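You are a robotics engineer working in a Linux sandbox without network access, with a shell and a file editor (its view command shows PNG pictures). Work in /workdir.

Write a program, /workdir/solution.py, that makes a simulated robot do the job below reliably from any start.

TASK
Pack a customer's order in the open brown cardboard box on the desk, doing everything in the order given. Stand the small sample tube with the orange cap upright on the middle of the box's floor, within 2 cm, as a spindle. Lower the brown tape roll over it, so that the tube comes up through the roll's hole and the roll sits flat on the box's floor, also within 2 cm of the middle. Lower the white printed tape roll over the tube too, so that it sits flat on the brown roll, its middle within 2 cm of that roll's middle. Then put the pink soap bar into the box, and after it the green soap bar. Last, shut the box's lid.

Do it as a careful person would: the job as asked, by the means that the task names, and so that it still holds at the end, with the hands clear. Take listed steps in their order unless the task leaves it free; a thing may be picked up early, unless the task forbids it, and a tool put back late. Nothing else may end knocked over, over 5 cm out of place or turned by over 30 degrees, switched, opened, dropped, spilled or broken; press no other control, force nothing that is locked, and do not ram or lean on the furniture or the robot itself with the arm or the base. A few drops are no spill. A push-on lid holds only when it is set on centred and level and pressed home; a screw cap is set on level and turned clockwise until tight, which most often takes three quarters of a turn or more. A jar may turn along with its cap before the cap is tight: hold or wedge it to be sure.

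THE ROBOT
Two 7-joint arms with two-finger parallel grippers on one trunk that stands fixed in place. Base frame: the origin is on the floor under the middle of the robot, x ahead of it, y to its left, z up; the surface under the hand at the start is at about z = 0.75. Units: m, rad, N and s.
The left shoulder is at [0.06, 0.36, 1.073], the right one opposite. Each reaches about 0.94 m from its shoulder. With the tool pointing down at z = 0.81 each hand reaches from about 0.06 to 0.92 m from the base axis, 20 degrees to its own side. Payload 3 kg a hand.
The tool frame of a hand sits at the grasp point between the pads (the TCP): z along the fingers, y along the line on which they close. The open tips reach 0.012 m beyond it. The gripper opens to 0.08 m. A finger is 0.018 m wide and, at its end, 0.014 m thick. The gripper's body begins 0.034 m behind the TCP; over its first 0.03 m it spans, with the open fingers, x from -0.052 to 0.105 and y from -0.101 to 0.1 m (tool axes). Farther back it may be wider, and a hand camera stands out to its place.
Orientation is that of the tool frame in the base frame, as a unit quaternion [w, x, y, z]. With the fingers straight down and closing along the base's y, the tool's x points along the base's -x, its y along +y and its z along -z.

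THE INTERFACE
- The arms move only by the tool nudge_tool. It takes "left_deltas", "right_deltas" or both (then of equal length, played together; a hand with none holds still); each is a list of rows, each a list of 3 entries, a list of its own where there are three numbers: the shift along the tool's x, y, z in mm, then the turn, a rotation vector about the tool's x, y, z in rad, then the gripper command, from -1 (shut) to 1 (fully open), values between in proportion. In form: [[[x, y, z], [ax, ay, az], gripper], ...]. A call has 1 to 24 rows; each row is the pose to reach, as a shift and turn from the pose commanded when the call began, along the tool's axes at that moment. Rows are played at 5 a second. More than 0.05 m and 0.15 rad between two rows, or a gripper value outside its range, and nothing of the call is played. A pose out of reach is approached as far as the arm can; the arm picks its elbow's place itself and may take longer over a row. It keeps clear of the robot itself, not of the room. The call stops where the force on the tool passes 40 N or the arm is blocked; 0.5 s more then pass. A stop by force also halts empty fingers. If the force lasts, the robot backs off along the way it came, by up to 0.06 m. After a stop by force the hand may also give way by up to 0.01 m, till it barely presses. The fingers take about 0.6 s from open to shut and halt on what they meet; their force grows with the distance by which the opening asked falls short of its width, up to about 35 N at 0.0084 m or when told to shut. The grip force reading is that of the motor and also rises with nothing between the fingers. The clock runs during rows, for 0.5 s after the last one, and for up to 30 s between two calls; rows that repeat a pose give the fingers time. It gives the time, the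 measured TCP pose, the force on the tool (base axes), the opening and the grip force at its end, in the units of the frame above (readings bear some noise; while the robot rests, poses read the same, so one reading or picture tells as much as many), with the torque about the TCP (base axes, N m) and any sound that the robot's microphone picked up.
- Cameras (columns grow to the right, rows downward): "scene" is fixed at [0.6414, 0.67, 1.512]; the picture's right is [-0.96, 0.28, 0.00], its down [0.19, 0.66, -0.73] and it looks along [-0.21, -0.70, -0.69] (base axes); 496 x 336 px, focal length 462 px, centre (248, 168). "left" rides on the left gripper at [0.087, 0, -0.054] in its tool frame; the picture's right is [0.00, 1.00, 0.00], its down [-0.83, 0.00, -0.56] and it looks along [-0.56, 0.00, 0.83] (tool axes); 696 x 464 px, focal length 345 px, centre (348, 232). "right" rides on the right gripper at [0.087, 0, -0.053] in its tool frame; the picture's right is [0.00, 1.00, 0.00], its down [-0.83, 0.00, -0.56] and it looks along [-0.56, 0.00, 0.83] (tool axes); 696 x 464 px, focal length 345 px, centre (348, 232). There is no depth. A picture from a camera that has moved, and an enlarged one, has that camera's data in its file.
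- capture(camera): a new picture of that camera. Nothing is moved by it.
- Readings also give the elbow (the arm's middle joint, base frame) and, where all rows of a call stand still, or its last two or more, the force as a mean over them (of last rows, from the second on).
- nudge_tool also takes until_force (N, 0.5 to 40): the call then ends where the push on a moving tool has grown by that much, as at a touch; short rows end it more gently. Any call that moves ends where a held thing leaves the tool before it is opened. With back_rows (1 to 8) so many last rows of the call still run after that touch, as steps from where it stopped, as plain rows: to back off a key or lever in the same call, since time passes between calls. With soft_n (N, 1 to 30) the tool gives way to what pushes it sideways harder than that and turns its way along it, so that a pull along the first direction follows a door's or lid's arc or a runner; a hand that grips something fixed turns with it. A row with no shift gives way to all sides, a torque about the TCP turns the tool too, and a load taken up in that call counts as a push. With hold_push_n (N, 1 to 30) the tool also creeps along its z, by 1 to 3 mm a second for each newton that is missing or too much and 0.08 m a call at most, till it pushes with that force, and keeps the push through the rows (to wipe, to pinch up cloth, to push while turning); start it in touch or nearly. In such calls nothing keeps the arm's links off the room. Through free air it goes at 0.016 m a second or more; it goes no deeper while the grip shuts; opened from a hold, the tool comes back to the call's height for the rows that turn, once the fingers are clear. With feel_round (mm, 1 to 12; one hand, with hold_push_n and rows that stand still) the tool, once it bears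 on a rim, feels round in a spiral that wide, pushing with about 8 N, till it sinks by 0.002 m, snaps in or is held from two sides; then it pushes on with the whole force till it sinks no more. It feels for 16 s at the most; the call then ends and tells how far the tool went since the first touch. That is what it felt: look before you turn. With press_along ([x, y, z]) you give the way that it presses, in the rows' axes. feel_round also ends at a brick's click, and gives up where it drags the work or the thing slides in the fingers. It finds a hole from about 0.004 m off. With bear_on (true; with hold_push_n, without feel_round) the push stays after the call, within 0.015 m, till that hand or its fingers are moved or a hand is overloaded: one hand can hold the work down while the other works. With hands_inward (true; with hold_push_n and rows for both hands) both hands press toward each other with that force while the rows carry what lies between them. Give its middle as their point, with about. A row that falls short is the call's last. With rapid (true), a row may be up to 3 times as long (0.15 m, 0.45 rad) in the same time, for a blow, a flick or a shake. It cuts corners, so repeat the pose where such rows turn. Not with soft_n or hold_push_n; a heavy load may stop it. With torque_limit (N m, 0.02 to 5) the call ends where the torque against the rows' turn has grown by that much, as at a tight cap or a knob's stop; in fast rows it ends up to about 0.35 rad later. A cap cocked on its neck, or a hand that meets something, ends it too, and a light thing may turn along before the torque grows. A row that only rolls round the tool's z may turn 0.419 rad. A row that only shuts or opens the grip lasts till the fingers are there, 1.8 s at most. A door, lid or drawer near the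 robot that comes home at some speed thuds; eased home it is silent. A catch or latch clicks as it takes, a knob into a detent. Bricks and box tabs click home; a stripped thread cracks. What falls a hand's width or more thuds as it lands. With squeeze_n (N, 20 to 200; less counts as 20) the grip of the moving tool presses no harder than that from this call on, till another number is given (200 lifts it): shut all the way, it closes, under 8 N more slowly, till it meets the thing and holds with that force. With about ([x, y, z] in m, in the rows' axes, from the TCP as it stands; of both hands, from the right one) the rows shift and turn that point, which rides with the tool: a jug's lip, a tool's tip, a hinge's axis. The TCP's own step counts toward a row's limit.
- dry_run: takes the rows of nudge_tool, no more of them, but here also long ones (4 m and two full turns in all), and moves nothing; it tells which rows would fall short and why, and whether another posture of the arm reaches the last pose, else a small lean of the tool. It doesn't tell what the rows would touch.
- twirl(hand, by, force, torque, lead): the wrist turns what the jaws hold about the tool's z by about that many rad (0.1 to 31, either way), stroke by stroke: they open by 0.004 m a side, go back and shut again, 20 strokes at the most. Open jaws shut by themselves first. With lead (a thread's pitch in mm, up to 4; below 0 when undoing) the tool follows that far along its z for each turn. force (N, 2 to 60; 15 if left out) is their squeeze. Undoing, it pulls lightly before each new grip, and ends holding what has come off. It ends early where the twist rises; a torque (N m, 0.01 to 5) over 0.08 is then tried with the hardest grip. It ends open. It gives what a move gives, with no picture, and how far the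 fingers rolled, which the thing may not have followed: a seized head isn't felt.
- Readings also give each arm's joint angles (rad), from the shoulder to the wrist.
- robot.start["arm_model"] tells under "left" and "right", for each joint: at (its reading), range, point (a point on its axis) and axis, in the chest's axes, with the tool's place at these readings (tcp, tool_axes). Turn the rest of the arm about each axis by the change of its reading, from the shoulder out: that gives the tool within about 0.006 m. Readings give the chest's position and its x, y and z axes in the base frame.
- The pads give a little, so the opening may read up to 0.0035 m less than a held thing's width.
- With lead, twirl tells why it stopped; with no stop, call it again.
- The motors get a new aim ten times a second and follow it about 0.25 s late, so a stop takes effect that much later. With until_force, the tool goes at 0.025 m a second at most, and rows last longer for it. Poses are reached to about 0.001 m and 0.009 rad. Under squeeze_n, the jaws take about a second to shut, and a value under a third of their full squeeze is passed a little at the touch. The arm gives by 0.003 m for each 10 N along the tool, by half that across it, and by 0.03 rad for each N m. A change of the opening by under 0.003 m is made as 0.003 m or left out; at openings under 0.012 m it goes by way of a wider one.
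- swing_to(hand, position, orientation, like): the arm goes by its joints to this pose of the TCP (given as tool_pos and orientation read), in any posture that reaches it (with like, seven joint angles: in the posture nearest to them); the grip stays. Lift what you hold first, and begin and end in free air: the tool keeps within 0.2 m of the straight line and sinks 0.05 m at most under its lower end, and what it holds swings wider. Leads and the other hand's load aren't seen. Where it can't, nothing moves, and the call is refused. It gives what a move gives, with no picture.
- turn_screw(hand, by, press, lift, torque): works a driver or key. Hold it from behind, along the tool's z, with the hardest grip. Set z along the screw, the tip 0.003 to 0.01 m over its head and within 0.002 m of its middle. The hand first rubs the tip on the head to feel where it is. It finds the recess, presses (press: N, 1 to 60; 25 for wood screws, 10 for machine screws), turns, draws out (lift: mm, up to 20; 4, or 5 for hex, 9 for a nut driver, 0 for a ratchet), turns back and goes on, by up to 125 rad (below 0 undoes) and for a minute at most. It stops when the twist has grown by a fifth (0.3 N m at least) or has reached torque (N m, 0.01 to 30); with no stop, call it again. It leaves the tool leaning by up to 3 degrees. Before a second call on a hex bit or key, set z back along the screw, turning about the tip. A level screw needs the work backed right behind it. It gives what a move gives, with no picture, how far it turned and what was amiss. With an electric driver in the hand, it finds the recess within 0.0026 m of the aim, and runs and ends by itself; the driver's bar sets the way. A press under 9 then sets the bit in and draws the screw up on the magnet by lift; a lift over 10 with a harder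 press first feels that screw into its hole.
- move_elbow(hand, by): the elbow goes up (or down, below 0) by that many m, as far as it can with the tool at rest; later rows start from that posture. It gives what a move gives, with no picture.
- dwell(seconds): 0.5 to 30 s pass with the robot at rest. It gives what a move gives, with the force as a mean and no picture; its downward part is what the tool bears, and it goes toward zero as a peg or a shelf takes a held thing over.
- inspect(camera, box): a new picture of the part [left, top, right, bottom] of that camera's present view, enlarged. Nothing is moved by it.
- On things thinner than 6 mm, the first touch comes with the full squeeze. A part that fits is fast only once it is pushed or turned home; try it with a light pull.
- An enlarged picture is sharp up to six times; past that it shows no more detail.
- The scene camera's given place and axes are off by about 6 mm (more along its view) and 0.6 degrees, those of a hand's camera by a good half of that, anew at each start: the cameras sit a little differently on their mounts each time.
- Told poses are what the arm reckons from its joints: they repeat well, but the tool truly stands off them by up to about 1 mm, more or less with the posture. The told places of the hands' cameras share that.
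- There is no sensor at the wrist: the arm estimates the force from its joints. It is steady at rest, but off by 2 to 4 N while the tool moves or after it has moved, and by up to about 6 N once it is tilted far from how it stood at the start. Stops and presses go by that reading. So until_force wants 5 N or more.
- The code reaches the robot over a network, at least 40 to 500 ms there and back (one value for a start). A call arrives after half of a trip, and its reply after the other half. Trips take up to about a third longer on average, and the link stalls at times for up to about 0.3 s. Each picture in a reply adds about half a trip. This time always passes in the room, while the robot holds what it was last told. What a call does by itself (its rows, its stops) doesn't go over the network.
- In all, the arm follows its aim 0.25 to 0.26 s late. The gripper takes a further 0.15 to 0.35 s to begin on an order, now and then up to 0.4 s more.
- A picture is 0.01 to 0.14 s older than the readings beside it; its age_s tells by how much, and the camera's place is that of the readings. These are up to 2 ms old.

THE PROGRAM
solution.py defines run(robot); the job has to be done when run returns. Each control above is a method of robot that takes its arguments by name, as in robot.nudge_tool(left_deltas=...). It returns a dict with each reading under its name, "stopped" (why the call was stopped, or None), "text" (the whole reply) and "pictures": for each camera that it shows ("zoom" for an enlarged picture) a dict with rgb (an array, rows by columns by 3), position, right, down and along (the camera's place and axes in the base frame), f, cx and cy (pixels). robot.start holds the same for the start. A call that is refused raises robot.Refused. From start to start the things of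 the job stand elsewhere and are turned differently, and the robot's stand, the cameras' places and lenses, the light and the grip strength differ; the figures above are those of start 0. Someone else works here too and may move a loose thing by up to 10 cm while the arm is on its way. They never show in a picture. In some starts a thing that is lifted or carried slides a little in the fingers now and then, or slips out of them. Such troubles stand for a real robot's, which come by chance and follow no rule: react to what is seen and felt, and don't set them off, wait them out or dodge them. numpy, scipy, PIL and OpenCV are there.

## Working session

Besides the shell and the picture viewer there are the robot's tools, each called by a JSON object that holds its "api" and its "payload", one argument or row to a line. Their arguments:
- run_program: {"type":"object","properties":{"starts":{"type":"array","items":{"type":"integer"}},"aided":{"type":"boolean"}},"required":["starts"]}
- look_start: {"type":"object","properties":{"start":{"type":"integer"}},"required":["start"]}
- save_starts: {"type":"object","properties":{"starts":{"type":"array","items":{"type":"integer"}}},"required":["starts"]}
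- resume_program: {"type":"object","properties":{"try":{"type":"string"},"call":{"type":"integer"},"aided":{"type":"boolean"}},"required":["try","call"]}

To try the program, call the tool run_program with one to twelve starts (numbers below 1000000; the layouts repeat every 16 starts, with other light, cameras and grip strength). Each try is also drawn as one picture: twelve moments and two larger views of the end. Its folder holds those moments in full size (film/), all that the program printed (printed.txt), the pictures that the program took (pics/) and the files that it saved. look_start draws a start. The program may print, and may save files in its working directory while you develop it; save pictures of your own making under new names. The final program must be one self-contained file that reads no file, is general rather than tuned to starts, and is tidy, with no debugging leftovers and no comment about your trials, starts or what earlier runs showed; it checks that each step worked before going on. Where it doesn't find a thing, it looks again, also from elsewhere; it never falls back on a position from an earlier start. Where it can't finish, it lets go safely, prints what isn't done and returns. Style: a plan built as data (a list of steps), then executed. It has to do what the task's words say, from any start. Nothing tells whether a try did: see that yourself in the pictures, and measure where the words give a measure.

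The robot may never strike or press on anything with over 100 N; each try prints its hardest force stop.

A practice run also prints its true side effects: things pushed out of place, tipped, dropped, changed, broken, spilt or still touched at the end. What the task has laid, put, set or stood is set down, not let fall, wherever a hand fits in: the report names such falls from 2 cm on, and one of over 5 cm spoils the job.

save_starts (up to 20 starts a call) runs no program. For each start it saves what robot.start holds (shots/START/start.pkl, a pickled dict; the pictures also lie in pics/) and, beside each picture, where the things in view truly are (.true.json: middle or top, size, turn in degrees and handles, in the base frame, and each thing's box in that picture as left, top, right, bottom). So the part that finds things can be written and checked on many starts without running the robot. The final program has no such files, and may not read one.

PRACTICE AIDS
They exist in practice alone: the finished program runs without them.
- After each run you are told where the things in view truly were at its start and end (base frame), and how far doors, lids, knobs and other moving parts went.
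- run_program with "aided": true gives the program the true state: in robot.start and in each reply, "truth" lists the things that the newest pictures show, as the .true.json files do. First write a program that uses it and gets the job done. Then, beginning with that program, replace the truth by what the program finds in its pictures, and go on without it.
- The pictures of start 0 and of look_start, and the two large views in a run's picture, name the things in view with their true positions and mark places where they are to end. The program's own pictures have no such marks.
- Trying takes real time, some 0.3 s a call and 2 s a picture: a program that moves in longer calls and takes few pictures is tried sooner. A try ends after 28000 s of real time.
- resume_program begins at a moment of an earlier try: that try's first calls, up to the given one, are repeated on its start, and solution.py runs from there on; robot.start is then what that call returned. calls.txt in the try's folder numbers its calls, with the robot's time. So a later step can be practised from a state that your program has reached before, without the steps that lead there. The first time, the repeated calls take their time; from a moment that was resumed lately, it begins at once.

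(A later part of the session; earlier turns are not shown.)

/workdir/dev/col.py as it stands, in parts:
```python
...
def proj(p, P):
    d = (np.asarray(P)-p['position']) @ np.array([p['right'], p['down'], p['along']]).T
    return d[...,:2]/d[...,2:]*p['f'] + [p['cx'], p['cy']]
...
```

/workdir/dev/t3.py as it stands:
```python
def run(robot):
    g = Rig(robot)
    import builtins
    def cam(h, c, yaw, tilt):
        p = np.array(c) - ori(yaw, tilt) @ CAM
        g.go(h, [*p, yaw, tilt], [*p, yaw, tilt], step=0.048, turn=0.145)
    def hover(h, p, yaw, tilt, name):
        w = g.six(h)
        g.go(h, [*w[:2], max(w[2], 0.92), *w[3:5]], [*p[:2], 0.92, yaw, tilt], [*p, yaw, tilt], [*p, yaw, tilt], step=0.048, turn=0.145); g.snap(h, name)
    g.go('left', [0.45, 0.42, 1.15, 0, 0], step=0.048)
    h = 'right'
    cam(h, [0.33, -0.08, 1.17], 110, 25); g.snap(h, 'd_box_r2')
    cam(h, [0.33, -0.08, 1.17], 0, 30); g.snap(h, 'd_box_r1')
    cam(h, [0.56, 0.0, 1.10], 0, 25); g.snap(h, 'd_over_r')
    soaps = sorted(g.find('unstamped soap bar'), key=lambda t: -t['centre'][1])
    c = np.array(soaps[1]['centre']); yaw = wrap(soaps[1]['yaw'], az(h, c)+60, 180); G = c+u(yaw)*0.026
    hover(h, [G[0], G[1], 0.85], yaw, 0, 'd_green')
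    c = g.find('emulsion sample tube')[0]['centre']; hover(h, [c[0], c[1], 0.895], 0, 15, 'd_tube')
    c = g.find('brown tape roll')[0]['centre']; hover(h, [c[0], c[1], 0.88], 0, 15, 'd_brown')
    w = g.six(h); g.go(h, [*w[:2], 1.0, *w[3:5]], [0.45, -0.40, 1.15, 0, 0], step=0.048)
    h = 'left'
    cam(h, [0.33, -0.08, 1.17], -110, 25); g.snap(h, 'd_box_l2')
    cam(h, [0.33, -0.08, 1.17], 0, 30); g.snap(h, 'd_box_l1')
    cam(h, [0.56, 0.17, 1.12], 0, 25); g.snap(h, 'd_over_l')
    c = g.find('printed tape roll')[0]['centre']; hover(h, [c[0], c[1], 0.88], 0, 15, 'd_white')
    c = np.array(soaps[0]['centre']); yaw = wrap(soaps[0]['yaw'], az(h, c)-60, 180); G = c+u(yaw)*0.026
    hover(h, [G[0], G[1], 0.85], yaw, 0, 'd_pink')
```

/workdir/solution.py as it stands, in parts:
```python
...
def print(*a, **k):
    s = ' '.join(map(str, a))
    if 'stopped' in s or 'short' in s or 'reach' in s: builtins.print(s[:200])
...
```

View /workdir/pics/m.png

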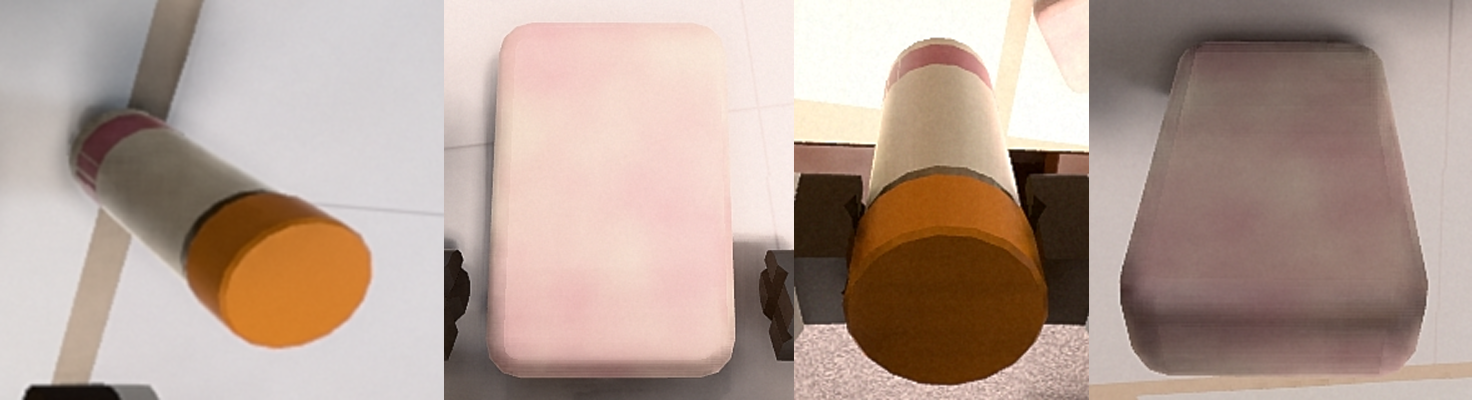

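```bash
mkdir -p /workdir/src && cd /workdir && cat > src/a_head.py <<'EOF'
"""Pack an order: tube, two tape rolls over it, two soap bars, then shut the lid.

Things are found by fitting their outlines to the edges in the hand cameras' pictures.
The rolls are held from inside their holes, so that the hand stays over the middle of the
box. The hand does not fit down beside the rolls, so each soap bar is first stood on its
end and then lowered by its top. Lengths are in m, angles in degrees.
"""
from dataclasses import dataclass, replace

import cv2
import numpy as np
from scipy.optimize import least_squares
from scipy.spatial import cKDTree
from scipy.spatial.transform import Rotation

DESK = 0.75
BOX_HALF = np.array([0.085, 0.142])  # across the box (x, away from the hinge) and along it
BOX_HEIGHT = 0.113
CARD = 0.004
FLOOR = DESK + CARD
RIM = DESK + BOX_HEIGHT
LID_OPEN = 120.0
LID_LENGTH = 0.17
TAB_LENGTH = 0.02
TUBE_RADIUS, TUBE_LENGTH, CAP_LENGTH = 0.0145, 0.075, 0.017
ROLL_RADIUS, CORE_RADIUS, HOLE_RADIUS, ROLL_HEIGHT = 0.058, 0.038, 0.0353, 0.048
SOAP_HALF = np.array([0.038, 0.026, 0.012])
UP = np.array([0.0, 0.0, 1.0])


# ---------------------------------------------------------------- geometry

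def turn(axis, angle):
    return Rotation.from_euler(axis, angle, degrees=True).as_matrix()


def heading(yaw):
    return np.array([np.cos(np.radians(yaw)), np.sin(np.radians(yaw)), 0.0])


def bearing(vector):
    return np.degrees(np.arctan2(vector[1], vector[0]))


def wrap(angle, middle=0.0):
    return (angle - middle + 180.0) % 360.0 - 180.0 + middle


def apart(a, b):
    """Level distance between two points."""
    return float(np.linalg.norm(np.asarray(a)[:2] - np.asarray(b)[:2]))


def circle(radius, z, count=24):
    angles = np.linspace(0, 2 * np.pi, count, endpoint=False)
    return np.c_[radius * np.cos(angles), radius * np.sin(angles), np.full(count, z)]


def rectangle(half, z):
    return np.array([[sx * half[0], sy * half[1], z] for sx, sy in ((1, 1), (-1, 1), (-1, -1), (1, -1))])


def rounded_bar(half, corner=0.007, bevel=0.003):
    points = []
    for z, inset in ((half[2], bevel), (half[2] - bevel, 0.0)):
        for middle in rectangle(half[:2] - corner, 0.0):
            points += [middle + circle(corner - inset, side * z, 12) for side in (1, -1)]
    return np.vstack(points)


def block(low, high, step=0.006):
    """Points on the faces of a block."""
    ticks = [np.linspace(a, b, int(np.ceil((b - a) / step)) + 1) for a, b in zip(low, high)]
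    points = np.stack(np.meshgrid(*ticks, indexing="ij"), -1).reshape(-1, 3)
    return points[(np.isclose(points, low) | np.isclose(points, high)).any(1)]


def along_loop(corners, measure, count):
    """Evenly spread points and tangents on a closed line; measure gives its corners' spacing."""
    lengths = np.linalg.norm(np.roll(measure, -1, 0) - measure, axis=1) + 1e-9
    starts = np.r_[0.0, np.cumsum(lengths)]
    at = (np.arange(count) + 0.5) / count * starts[-1]
    side = np.searchsorted(starts, at) - 1
    chord = (np.roll(corners, -1, 0) - corners)[side]
    points = corners[side] + chord * ((at - starts[side]) / lengths[side])[:, None]
    return points, chord / (np.linalg.norm(chord, axis=1, keepdims=True) + 1e-12)

EOF
cat > src/b_view.py <<'EOF'

# ---------------------------------------------------------------- pictures

class View:
    """A picture with its camera, its edges, and the parts that the hand hides."""

    def __init__(self, picture, offset=np.zeros(6), hidden=()):
        self.told = picture
        self.focal = picture["f"]
        self.centre = np.array([picture["cx"], picture["cy"]]) - 0.5
        self.mount(offset)
        logs = np.log(picture["rgb"].astype(np.float32) + 10.0)
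        red, green, blue = logs[..., 0], logs[..., 1], logs[..., 2]
        self.size = np.array(red.shape[::-1])
        # Desk, paper and card all lie on a line from grey to brown. Warmth runs along that
        # line; tint runs across it, from green to pink.
        self.warmth = cv2.GaussianBlur(red - blue, (0, 0), 2.0)
        self.tint = cv2.GaussianBlur(red - green - 0.75 * (green - blue), (0, 0), 2.5)
        self.clear = np.ones(red.shape, np.uint8)
        for points in hidden:
            pixels = self.project(points[self.depth(points) > 0.02]).astype(np.int32)
            cv2.fillConvexPoly(self.clear, cv2.convexHull(pixels), 0)
        self.clear = cv2.erode(self.clear, np.ones((25, 25), np.uint8))
        self._find_edges([cv2.GaussianBlur(logs.mean(2), (0, 0), 0.9), 1.5 * self.warmth, 3.0 * self.tint])

    def mount(self, offset):
        """Correct the told camera by a shift and a turn along its own axes."""
        axes = np.array([self.told[key] for key in ("right", "down", "along")], float)
        self.position = np.asarray(self.told["position"]) + offset[:3] @ axes
        self.axes = Rotation.from_rotvec(offset[3:]).as_matrix().T @ axes

    def _find_edges(self, layers):
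        slopes = [(cv2.Scharr(layer, cv2.CV_32F, 1, 0) / 32, cv2.Scharr(layer, cv2.CV_32F, 0, 1) / 32)
                  for layer in layers]
        cos2 = sum(gx * gx - gy * gy for gx, gy in slopes)
        sin2 = sum(2 * gx * gy for gx, gy in slopes)
        cos2, sin2 = cv2.GaussianBlur(cos2, (0, 0), 0.7), cv2.GaussianBlur(sin2, (0, 0), 0.7)
        strength = np.sqrt(np.hypot(cos2, sin2))
        angle = 0.5 * np.arctan2(sin2, cos2)
        nx, ny = np.cos(angle), np.sin(angle)
        rows, columns = np.indices(strength.shape, dtype=np.float32)
        before, after = (cv2.remap(strength, columns + s * nx, rows + s * ny, cv2.INTER_LINEAR,
                                   borderMode=cv2.BORDER_REPLICATE) for s in (-1, 1))
        least = max(0.004, 2.0 * float(np.percentile(strength, 35)))
        ridge = (strength > before) & (strength >= after) & (strength > least) & (self.clear > 0)
        before, peak, after = before[ridge], strength[ridge], after[ridge]
        shift = 0.5 * (before - after) / (before - 2 * peak + after)
        self.normals = np.c_[nx[ridge], ny[ridge]]
        self.edges = np.c_[columns[ridge], rows[ridge]] + shift[:, None] * self.normals
        self.weights = np.r_[np.clip(peak / (2.0 * least), 0, 1), 0.0]
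        self._trees = {}

    def depth(self, points):
        return (points - self.position) @ self.axes[2]

    def project(self, points):
        local = (points - self.position) @ self.axes.T
        return local[..., :2] / np.maximum(local[..., 2:], 1e-3) * self.focal + self.centre

    def _lookup(self, layer, pixels):
        index = np.clip(np.rint(pixels), 0, self.size - 1).astype(int)
        return layer[index[..., 1], index[..., 0]]

    def sample(self, layer, points):
        return self._lookup(layer, self.project(points))

    def shows(self, points):
        pixels = self.project(points)
        inside = ((pixels > 3) & (pixels < self.size - 4)).all(-1)
        return inside & (self._lookup(self.clear, pixels) > 0)

    def match(self, points, tangents, slack):
        """For each point of an outline: how well an edge bears it out (0 to 1), and which edge.

        slack is the miss, in pixels, that still counts; the edge's direction counts too."""
        slack = 1.3 ** np.rint(np.log(slack) / np.log(1.3))

        def keys(pixels, normals):
            nx, ny = normals[..., 0], normals[..., 1]
            return np.concatenate([pixels / slack, 1.6 * np.stack([nx * nx - ny * ny, 2 * nx * ny], -1)], -1)

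        if slack not in self._trees:
            self._trees[slack] = cKDTree(keys(self.edges, self.normals), balanced_tree=False)
        pixels = self.project(points)
        way = self.project(points + 1e-3 * tangents) - pixels
        way /= np.linalg.norm(way, axis=-1, keepdims=True) + 1e-9
        miss, index = self._trees[slack].query(keys(pixels, way[..., ::-1] * [1, -1]), distance_upper_bound=2.5)
        return np.exp(-0.5 * miss ** 2) * self.weights[index] * self.shows(points), index

    def support(self, points, tangents, slack):
        """The share of an outline that edges bear out; an outline mostly unseen scores low."""
        seen = np.maximum(self.shows(points).sum(-1), 0.5 * points.shape[-2])
        return self.match(points, tangents, slack)[0].sum(-1) / seen

    def misses(self, points, index):
        return ((self.project(points) - self.edges[index]) * self.normals[index]).sum(-1)


# ---------------------------------------------------------------- things

def is_orange(view, places):
    warmth = view.sample(view.warmth, places[:, None] + circle(0.005, 0.0, 4))
    around = view.sample(view.warmth, places[:, None] + circle(0.024, 0.0, 12))
    return (warmth.min(1) > 0.4) & (warmth.mean(1) > np.percentile(around, 20, axis=1) + 0.05)


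def ring_warmth(view, places):
    return np.median(view.sample(view.warmth, places[:, None] + circle(0.048, 0.0, 12)), axis=1)


def tint_contrast(view, places):
    inner = view.sample(view.tint, places[:, None] + circle(0.008, 0.0, 6)).mean(1)
    return inner - np.median(view.sample(view.tint, places[:, None] + circle(0.06, 0.0, 16)), axis=1)


@dataclass(frozen=True, eq=False)
class Kind:
    """What a thing looks like, in its own frame."""
    name: str
    hull: np.ndarray  # points whose convex hull is the thing
    loops: tuple  # sharp edges round its top face
    rests: dict  # how it may rest: name -> (turn, yaws to try)
    colour: object  # (view, points on its top) -> whether the colour fits there
    slack: float = 0.004  # coarseness of the search
    least_score: float = 0.5


def tube_kind():
    top, foot = CAP_LENGTH / 2, CAP_LENGTH / 2 - TUBE_LENGTH
    hull = np.vstack([circle(TUBE_RADIUS, top), circle(TUBE_RADIUS, -top), circle(TUBE_RADIUS - 0.001, foot)])
    rests = {"upright": (np.eye(3), [0]), "lying": (turn("y", 90), range(0, 360, 6))}
    return Kind("tube", hull, (circle(TUBE_RADIUS - 0.0003, top),), rests, is_orange)


def roll_kind(name, colour):
    top = ROLL_HEIGHT / 2
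    hull = np.vstack([circle(ROLL_RADIUS, top), circle(ROLL_RADIUS, -top)])
    loops = tuple(circle(radius, top, 48) for radius in (ROLL_RADIUS - 0.0003, CORE_RADIUS, HOLE_RADIUS))
    return Kind(name, hull, loops, {"upright": (np.eye(3), [0])}, colour, least_score=0.4)


def soap_kind(name, colour):
    yaws = range(0, 180, 9)
    rests = {"lying": (np.eye(3), yaws), "on edge": (turn("x", 90), yaws), "upright": (turn("y", -90), yaws)}
    return Kind(name, rounded_bar(SOAP_HALF), (), rests, colour, least_score=0.4)


TUBE = tube_kind()
BROWN_ROLL = roll_kind("brown tape roll", lambda view, places: ring_warmth(view, places) > 0.34)
WHITE_ROLL = roll_kind("white tape roll", lambda view, places: ring_warmth(view, places) <= 0.34)
PINK_SOAP = soap_kind("pink soap bar", lambda view, places: tint_contrast(view, places) > 0.025)
GREEN_SOAP = soap_kind("green soap bar", lambda view, places: tint_contrast(view, places) < -0.04)
BOX = Kind("box", np.vstack([rectangle(BOX_HALF, 0.0), rectangle(BOX_HALF, BOX_HEIGHT)]),
           (rectangle(BOX_HALF, BOX_HEIGHT), rectangle(BOX_HALF - CARD, BOX_HEIGHT)),
           {"upright": (np.eye(3), range(-30, 31, 3))},
           lambda view, places: np.ones(len(places), bool), slack=0.007, least_score=0.4)


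@dataclass(frozen=True, eq=False)
class Thing:
    """A thing at rest on a level surface."""
    kind: Kind
    rest: str
    xy: np.ndarray
    yaw: float
    level: float = DESK
    score: float = 0.0

    @property
    def axes(self):
        return turn("z", self.yaw) @ self.kind.rests[self.rest][0]

    @property
    def position(self):
        return np.r_[self.xy, self.level - (self.kind.hull @ self.kind.rests[self.rest][0][2]).min()]

    @property
    def hull(self):
        return self.kind.hull @ self.axes.T + self.position

    def local(self, x, y, z):
        """The point at height z that lies x along the thing's heading and y to the left of it."""
        return np.r_[self.xy, z] + x * heading(self.yaw) + y * heading(self.yaw + 90)

    def outline(self, view, count):
        """Points and tangents of the edges that the thing shows to a camera."""
        axes, position = self.axes, self.position
        lines = []
        if axes[2, 2] > 0.9:
            for loop in self.kind.loops:
                loop = loop @ axes.T + position
                lines.append(along_loop(loop, loop, count))
        if self.kind is not BOX:
            hull = self.kind.hull @ axes.T + position
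            pixels = view.project(hull).astype(np.float32)
            ring = cv2.convexHull(pixels, returnPoints=False)[:, 0]
            lines.append(along_loop(hull[ring], pixels[ring], count))
        return tuple(np.vstack(part) for part in zip(*lines))


def pixel_size(view, thing):
    return max(view.depth(np.r_[thing.xy, thing.hull[:, 2].max()]), 0.05) / view.focal


def refine(view, thing):
    """Slide and turn a thing until its outline lies on the picture's edges, and score it."""
    fine = max(1.2, 0.0007 / pixel_size(view, thing))
    turns = len(thing.kind.rests[thing.rest][1]) > 1
    for slack in np.geomspace(max(0.6 * thing.kind.slack / pixel_size(view, thing), fine), fine, 7):
        points, tangents = thing.outline(view, 72)
        weights, index = view.match(points, tangents, slack)
        used = weights > 0.05
        if used.sum() < 12:
            return replace(thing, score=0.0)
        points, index, root = points[used], index[used], np.sqrt(weights[used])
        misses = view.misses(points, index)
        swing = np.cross(UP, points - thing.position) * 10.0 * turns
        slopes = np.stack([view.misses(points + 1e-4 * way, index) - misses
                           for way in (heading(0), heading(90), swing)], 1) * root[:, None] / 1e-4
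        step = np.linalg.solve(slopes.T @ slopes + 1e5 * np.eye(3), -slopes.T @ (misses * root))
        thing = replace(thing, xy=thing.xy + step[:2], yaw=thing.yaw + np.degrees(10.0 * step[2]))
    return replace(thing, score=float(view.support(*thing.outline(view, 72), fine)))


def search(view, kind, middle, reach, level=DESK, rests=None):
    """The best fit of a kind of thing within reach of a point, or None."""
    step = 1.3 * kind.slack
    ticks = np.arange(-round(reach / step), round(reach / step) + 1) * step
    cells = np.stack(np.meshgrid(ticks, ticks), -1).reshape(-1, 2)
    cells = cells[np.linalg.norm(cells, axis=1) <= reach] + np.asarray(middle)[:2]
    fits = []
    for rest in rests or kind.rests:
        top = Thing(kind, rest, np.zeros(2), 0.0, level).hull[:, 2].max()
        places = np.c_[cells, np.full(len(cells), top)]
        places = places[view.shows(places) | (kind is BOX)]
        places = places[kind.colour(view, places), :2] if len(places) else cells[:0]
        tiles, member = np.unique(np.floor(places / (8 * step)), axis=0, return_inverse=True)
        guesses = []
        for tile in range(len(tiles)):
            group = places[member.ravel() == tile]
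            shifts = np.c_[group - group.mean(0), np.zeros(len(group))]
            for yaw in kind.rests[rest][1]:
                thing = Thing(kind, rest, group.mean(0), yaw, level)
                points, tangents = thing.outline(view, 24)
                scores = view.support(points + shifts[:, None], tangents, kind.slack / pixel_size(view, thing))
                guesses += [replace(thing, xy=group[i], score=scores[i]) for i in np.argsort(-scores)[:2]]
        fits += [refine(view, guess) for guess in sorted(guesses, key=lambda guess: -guess.score)[:10]]
    fits = [fit for fit in fits if kind.colour(view, np.r_[fit.xy, fit.hull[:, 2].max()][None])[0]]
    return max(fits, key=lambda fit: fit.score, default=None)


def calibrate(views, boxes):
    """How a hand's camera truly sits, and where the box is, from views at different yaws."""
    spread = np.r_[[0.004] * 3, [0.007] * 3]
    guess = np.r_[np.zeros(6), boxes[0].xy, boxes[0].yaw]
    for slack in (2.0, 1.5, 1.2):
        matches = []
        for view, box in zip(views, boxes):
            points, tangents = box.outline(view, 150)
            weights, index = view.match(points, tangents, slack)
            matches.append(((points[weights > 0.2] - box.position) @ box.axes, index[weights > 0.2]))

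        def misses(values):
            parts = [values[:6] / spread]
            for view, (local, index) in zip(views, matches):
                view.mount(values[:6])
                parts.append(view.misses(local @ turn("z", values[8]).T + np.r_[values[6:8], DESK], index))
            return np.concatenate(parts)

        guess = least_squares(misses, guess, loss="soft_l1", x_scale=np.r_[spread, 0.004, 0.004, 1.0]).x
        misses(guess)
        boxes = [replace(boxes[0], xy=guess[6:8], yaw=guess[8])] * len(views)
    return guess[:6], [refine(view, boxes[0]) for view in views]

EOF
cat > dev/ev.py <<'EOF'
import pickle, glob, sys, time, os
exec(open('/workdir/src/a_head.py').read()+open('/workdir/src/b_view.py').read())
np.set_printoptions(precision=1, suppress=True, linewidth=200)
def q2R(q): return Rotation.from_quat([q[1], q[2], q[3], q[0]]).as_matrix()
def fingers(s, h):
    p, R, w = np.array(s[h+'_tool_pos']), q2R(s[h+'_orientation']), s[h+'_grip_width']/2
    out = []
    for side in (1, -1):
        out.append(np.array([[x, side*(w+y), z] for x in (-0.0105, 0.0105) for y, z in ((0, 0.012), (0.015, 0.012), (0.026, -0.02), (0.026, -0.034), (0, -0.034))]) @ R.T + p)
    return out
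def load(f, offs=None):
    d = pickle.load(open(f, 'rb')); s = d['state']; p = d['pic']
    h = min(('left','right'), key=lambda h: np.linalg.norm(np.array(s[h+'_tool_pos'])-p['position']))
    return View(p, offs[h] if offs else np.zeros(6), fingers(s, h)), s, h
def truth(s, kind):
    T = [t for t in s['truth'] if 'centre' in t]
    n = {'tube':'emulsion sample tube','brown tape roll':'brown tape roll','white tape roll':'printed tape roll','box':'toner box'}.get(kind.name)
    if n: r = [t for t in T if t['name']==n]
    else:
        r = [t for t in T if 'soap' in t['name']]; r = [r[0 if kind is PINK_SOAP else 1]] if len(r)==2 else [t for t in r if (t['centre'][1]>0.03)==(kind is PINK_SOAP)]
    return r[0] if r else None
def draw(view, things, name):
    im = cv2.resize(view.told['rgb'][..., ::-1], None, fx=2, fy=2)
    for e in view.edges[::2]: im[int(e[1]*2+1)%im.shape[0], int(e[0]*2+1)%im.shape[1]] = (255, 100, 0)
    for t in things:
        if t is None: continue
        P, T = t.outline(view, 72); w, _ = view.match(P, T, 1.3)
        for q, a in zip(view.project(P), w): cv2.circle(im, (int(q[0]*2+1), int(q[1]*2+1)), 2, (0, 255, 0) if a > 0.4 else (0, 0, 255), -1)
    cv2.imwrite(name, im)
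def desc(f, s, kind):
    t = truth(s, kind)
    if f is None: return 'None'
    if t is None: return f'{f.rest} s={f.score:.2f} (no truth)'
    dy = (f.yaw-(t['yaw']-(90 if kind is BOX else 0))+90) % 180-90
    return f"{f.rest[:3]} s={f.score:.2f} {(f.xy-t['centre'][:2])*1000}" + (f' {dy:.1f}' if kind in (BOX, PINK_SOAP, GREEN_SOAP) else '')
EOF
cat > dev/ev1.py <<'EOF'
exec(open('/workdir/dev/ev.py').read())
allo = {}
for d in sorted(glob.glob('/workdir/runs/007*')):
    offs = {}
    for h in ('right', 'left'):
        t0 = time.process_time()
        vs = [load(f'{d}/d_box_{h[0]}{i}.pkl') for i in (1, 2)]
        b0 = search(vs[0][0], BOX, [0.35, -0.05], 0.2); b1 = search(vs[1][0], BOX, b0.xy, 0.03)
        off, bs = calibrate([v[0] for v in vs], [b0, b1]); offs[h] = off
        print(d[-2:], h[0], desc(b0, vs[0][1], BOX), '|', desc(b1, vs[0][1], BOX), '| off', off*1000, desc(bs[0], vs[0][1], BOX), '%.2f'%bs[1].score, 't %.1f'%(time.process_time()-t0))
    allo[d] = offs
pickle.dump(allo, open('/workdir/dev/offs.pkl', 'wb'))
EOF
python3 dev/ev1.py | sed 's/  */ /g'
```

```text
18 r upr s=0.65 [ 3.5 -0.4] 0.4 | upr s=0.61 [-4.9 0.2] 0.3 | off [-6.3 -4.6 0.1 -1.4 9.2 3.2] upr s=0.67 [-0.5 -2.5] 0.3 0.60 t 2.4
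18 l upr s=0.56 [-1.4 -2.2] 0.1 | upr s=0.58 [-2.6 0.9] -0.8 | off [ 0.4 -2.6 1. -7.5 3.5 2.7] upr s=0.60 [-1.2 0.1] -0.4 0.61 t 2.5
19 r upr s=0.51 [ 0.9 -4.8] 0.7 | upr s=0.54 [-2.5 1.5] 0.5 | off [ 1.4 -1.6 -0.9 5.4 0. -1.1] upr s=0.51 [-2.7 -2.6] 0.7 0.51 t 2.8
19 l upr s=0.47 [ -3.5 -29.1] -0.1 | upr s=0.49 [-0.1 -3. ] 1.2 | off [ 0.7 10.1 1.7 -1.8 32.2 0.7] upr s=0.47 [ 7.2 -16.9] 0.3 0.53 t 2.8
20 r upr s=0.61 [ 7.3 -5.4] -0.1 | upr s=0.61 [3.3 6.3] 0.1 | off [-1.2 -5.6 0. 0.7 15.8 0.7] upr s=0.64 [1.4 1.1] 0.0 0.65 t 2.2
20 l upr s=0.55 [ 0.2 -3.6] -0.1 | upr s=0.60 [-0.8 -0.6] 0.1 | off [-2. 1.2 1.9 5.2 9.6 2.9] upr s=0.61 [0. 0.2] -0.0 0.63 t 2.5
21 r upr s=0.53 [-1. 3.2] -0.0 | upr s=0.57 [-1.4 -1.5] 0.0 | off [-1.7 -0.6 -1.3 -4.9 -0.5 -0.1] upr s=0.56 [0. 0.3] -0.1 0.53 t 3.0
21 l upr s=0.59 [-1.8 0.9] -0.0 | upr s=0.58 [-0.5 0.4] -0.3 | off [-0.8 0.5 -0.8 -1. 0.5 0.4] upr s=0.59 [-1.1 -0.1] -0.0 0.58 t 3.1
23 r upr s=0.57 [ 1.6 -5.4] 0.4 | upr s=0.57 [0.4 1.9] 0.8 | off [ 1.8 -8.5 -0.9 -16.2 5.2 -1.8] upr s=0.56 [-2.2 -1.7] 0.7 0.58 t 3.3
23 l upr s=0.51 [-0.2 -2.2] 0.6 | upr s=0.54 [ 1. -4.7] 0.8 | off [-11.3 2. 0.9 8.7 27.5 -0.1] upr s=0.57 [-1. -3.5] 0.9 0.58 t 3.5
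25 r upr s=0.55 [-3.1 2.1] -0.4 | upr s=0.51 [-5.2 0.6] -0.1 | off [ 2.3 -0.3 1.6 0.4 -8.5 -0.5] upr s=0.59 [-3.3 0.9] -0.3 0.52 t 3.0
25 l upr s=0.49 [ 2.7 -2.6] 0.8 | upr s=0.54 [-6. -7.2] -0.4 | off [ 1. -3.4 0.9 5.8 -2. 5.5] upr s=0.58 [-3.8 -1.8] -0.2 0.60 t 2.7
29 r upr s=0.61 [ 2.8 -1.1] 0.3 | upr s=0.60 [0.3 2. ] 0.2 | off [ 5.5 -4.1 -0.9 -3.5 -11.9 -2.6] upr s=0.61 [-0.2 -0.7] 0.2 0.61 t 2.8
29 l upr s=0.57 [-2.9 -3.8] 0.3 | upr s=0.55 [-2.4 -3. ] -0.2 | off [ 1.7 9.2 3.3 25.5 -2.1 -1.9] upr s=0.57 [-1.6 -1.5] 0.3 0.63 t 3.0
31 r upr s=0.52 [ 2.8 -1.2] 0.4 | upr s=0.56 [1.7 2.9] 0.2 | off [ 8.4 -4.7 -1.8 -5.5 -16.9 -0.7] upr s=0.54 [-0.4 -0.6] 0.2 0.55 t 2.6
31 l upr s=0.45 [1. 3.6] 0.1 | upr s=0.44 [-1.1 2.2] 0.2 | off [ 5.9 -5.7 -1.8 -12.9 -17.1 -2.1] upr s=0.46 [0. 2.4] 0.4 0.52 t 2.8
```

```bash
cd /workdir; ls -la . src dev runs; cat src/a_head.py
```

```text
.:
total 40
drwxr-xr-x  8 agent agent 4096 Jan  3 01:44 .
drwxr-xr-x 22 root  root  4096 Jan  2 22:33 ..
drwxr-xr-x  2 agent agent 4096 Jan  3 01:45 dev
drwxr-xr-x  2 agent agent 4096 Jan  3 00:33 pics
drwxr-xr-x 15 agent agent 4096 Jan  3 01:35 runs
drwxr-xr-x 18 agent agent 4096 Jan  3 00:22 shots
-rw-r--r--  1 agent agent 5670 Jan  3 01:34 solution.py
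drwxr-xr-x  2 agent agent 4096 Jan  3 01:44 src
drwxr-xr-x  3 agent agent 4096 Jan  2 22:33 start0

dev:
total 48
drwxr-xr-x 2 agent agent 4096 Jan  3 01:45 .
drwxr-xr-x 8 agent agent 4096 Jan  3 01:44 ..
-rw-r--r-- 1 agent agent 1598 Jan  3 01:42 col.py
-rw-r--r-- 1 agent agent 2157 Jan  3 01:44 ev.py
-rw-r--r-- 1 agent agent  671 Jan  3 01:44 ev1.py
-rw-r--r-- 1 agent agent 2731 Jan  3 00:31 lib0.py
-rw-r--r-- 1 agent agent 3874 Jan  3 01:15 lib1.py
-rw-r--r-- 1 agent agent  542 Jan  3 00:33 mont.py
-rw-r--r-- 1 agent agent 1669 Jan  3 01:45 offs.pkl
-rw-r--r-- 1 agent agent 3765 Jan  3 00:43 t1.py
-rw-r--r-- 1 agent agent 1580 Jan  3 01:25 t2.py
-rw-r--r-- 1 agent agent 1651 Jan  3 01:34 t3.py

runs:
total 60
drwxr-xr-x 15 agent agent 4096 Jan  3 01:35 .
drwxr-xr-x  8 agent agent 4096 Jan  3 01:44 ..
drwxr-xr-x  4 agent agent 4096 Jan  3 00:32 002_start0
drwxr-xr-x  4 agent agent 4096 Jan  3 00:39 003_start0
drwxr-xr-x  4 agent agent 4096 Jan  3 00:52 004_start0
drwxr-xr-x  4 agent agent 4096 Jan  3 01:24 005_start0
drwxr-xr-x  4 agent agent 4096 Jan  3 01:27 006_start1
drwxr-xr-x  4 agent agent 4096 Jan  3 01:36 007_start18
drwxr-xr-x  4 agent agent 4096 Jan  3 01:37 007_start19
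drwxr-xr-x  4 agent agent 4096 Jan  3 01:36 007_start20
drwxr-xr-x  4 agent agent 4096 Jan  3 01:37 007_start21
drwxr-xr-x  4 agent agent 4096 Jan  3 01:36 007_start23
drwxr-xr-x  4 agent agent 4096 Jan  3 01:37 007_start25
drwxr-xr-x  4 agent agent 4096 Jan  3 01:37 007_start29
drwxr-xr-x  4 agent agent 4096 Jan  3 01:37 007_start31

src:
total 28
drwxr-xr-x 2 agent agent  4096 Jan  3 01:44 .
drwxr-xr-x 8 agent agent  4096 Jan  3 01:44 ..
-rw-r--r-- 1 agent agent  3176 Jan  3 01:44 a_head.py
-rw-r--r-- 1 agent agent 13517 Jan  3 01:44 b_view.py
"""Pack an order: tube, two tape rolls over it, two soap bars, then shut the lid.

Things are found by fitting their outlines to the edges in the hand cameras' pictures.
The rolls are held from inside their holes, so that the hand stays over the middle of the
box. The hand does not fit down beside the rolls, so each soap bar is first stood on its
end and then lowered by its top. Lengths are in m, angles in degrees.
"""
from dataclasses import dataclass, replace

import cv2
import numpy as np
from scipy.optimize import least_squares
from scipy.spatial import cKDTree
from scipy.spatial.transform import Rotation

DESK = 0.75
BOX_HALF = np.array([0.085, 0.142])  # across the box (x, away from the hinge) and along it
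BOX_HEIGHT = 0.113
CARD = 0.004
FLOOR = DESK + CARD
RIM = DESK + BOX_HEIGHT
LID_OPEN = 120.0
LID_LENGTH = 0.17
TAB_LENGTH = 0.02
TUBE_RADIUS, TUBE_LENGTH, CAP_LENGTH = 0.0145, 0.075, 0.017
ROLL_RADIUS, CORE_RADIUS, HOLE_RADIUS, ROLL_HEIGHT = 0.058, 0.038, 0.0353, 0.048
SOAP_HALF = np.array([0.038, 0.026, 0.012])
UP = np.array([0.0, 0.0, 1.0])


# ---------------------------------------------------------------- geometry

def turn(axis, angle):
    return Rotation.from_euler(axis, angle, degrees=True).as_matrix()


def heading(yaw):
    return np.array([np.cos(np.radians(yaw)), np.sin(np.radians(yaw)), 0.0])


def bearing(vector):
    return np.degrees(np.arctan2(vector[1], vector[0]))


def wrap(angle, middle=0.0):
    return (angle - middle + 180.0) % 360.0 - 180.0 + middle


def apart(a, b):
    """Level distance between two points."""
    return float(np.linalg.norm(np.asarray(a)[:2] - np.asarray(b)[:2]))


def circle(radius, z, count=24):
    angles = np.linspace(0, 2 * np.pi, count, endpoint=False)
    return np.c_[radius * np.cos(angles), radius * np.sin(angles), np.full(count, z)]


def rectangle(half, z):
    return np.array([[sx * half[0], sy * half[1], z] for sx, sy in ((1, 1), (-1, 1), (-1, -1), (1, -1))])


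def rounded_bar(half, corner=0.007, bevel=0.003):
    points = []
    for z, inset in ((half[2], bevel), (half[2] - bevel, 0.0)):
        for middle in rectangle(half[:2] - corner, 0.0):
            points += [middle + circle(corner - inset, side * z, 12) for side in (1, -1)]
    return np.vstack(points)


def block(low, high, step=0.006):
    """Points on the faces of a block."""
    ticks = [np.linspace(a, b, int(np.ceil((b - a) / step)) + 1) for a, b in zip(low, high)]
    points = np.stack(np.meshgrid(*ticks, indexing="ij"), -1).reshape(-1, 3)
    return points[(np.isclose(points, low) | np.isclose(points, high)).any(1)]


def along_loop(corners, measure, count):
    """Evenly spread points and tangents on a closed line; measure gives its corners' spacing."""
    lengths = np.linalg.norm(np.roll(measure, -1, 0) - measure, axis=1) + 1e-9
    starts = np.r_[0.0, np.cumsum(lengths)]
    at = (np.arange(count) + 0.5) / count * starts[-1]
    side = np.searchsorted(starts, at) - 1
    chord = (np.roll(corners, -1, 0) - corners)[side]
    points = corners[side] + chord * ((at - starts[side]) / lengths[side])[:, None]
    return points, chord / (np.linalg.norm(chord, axis=1, keepdims=True) + 1e-12)
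```

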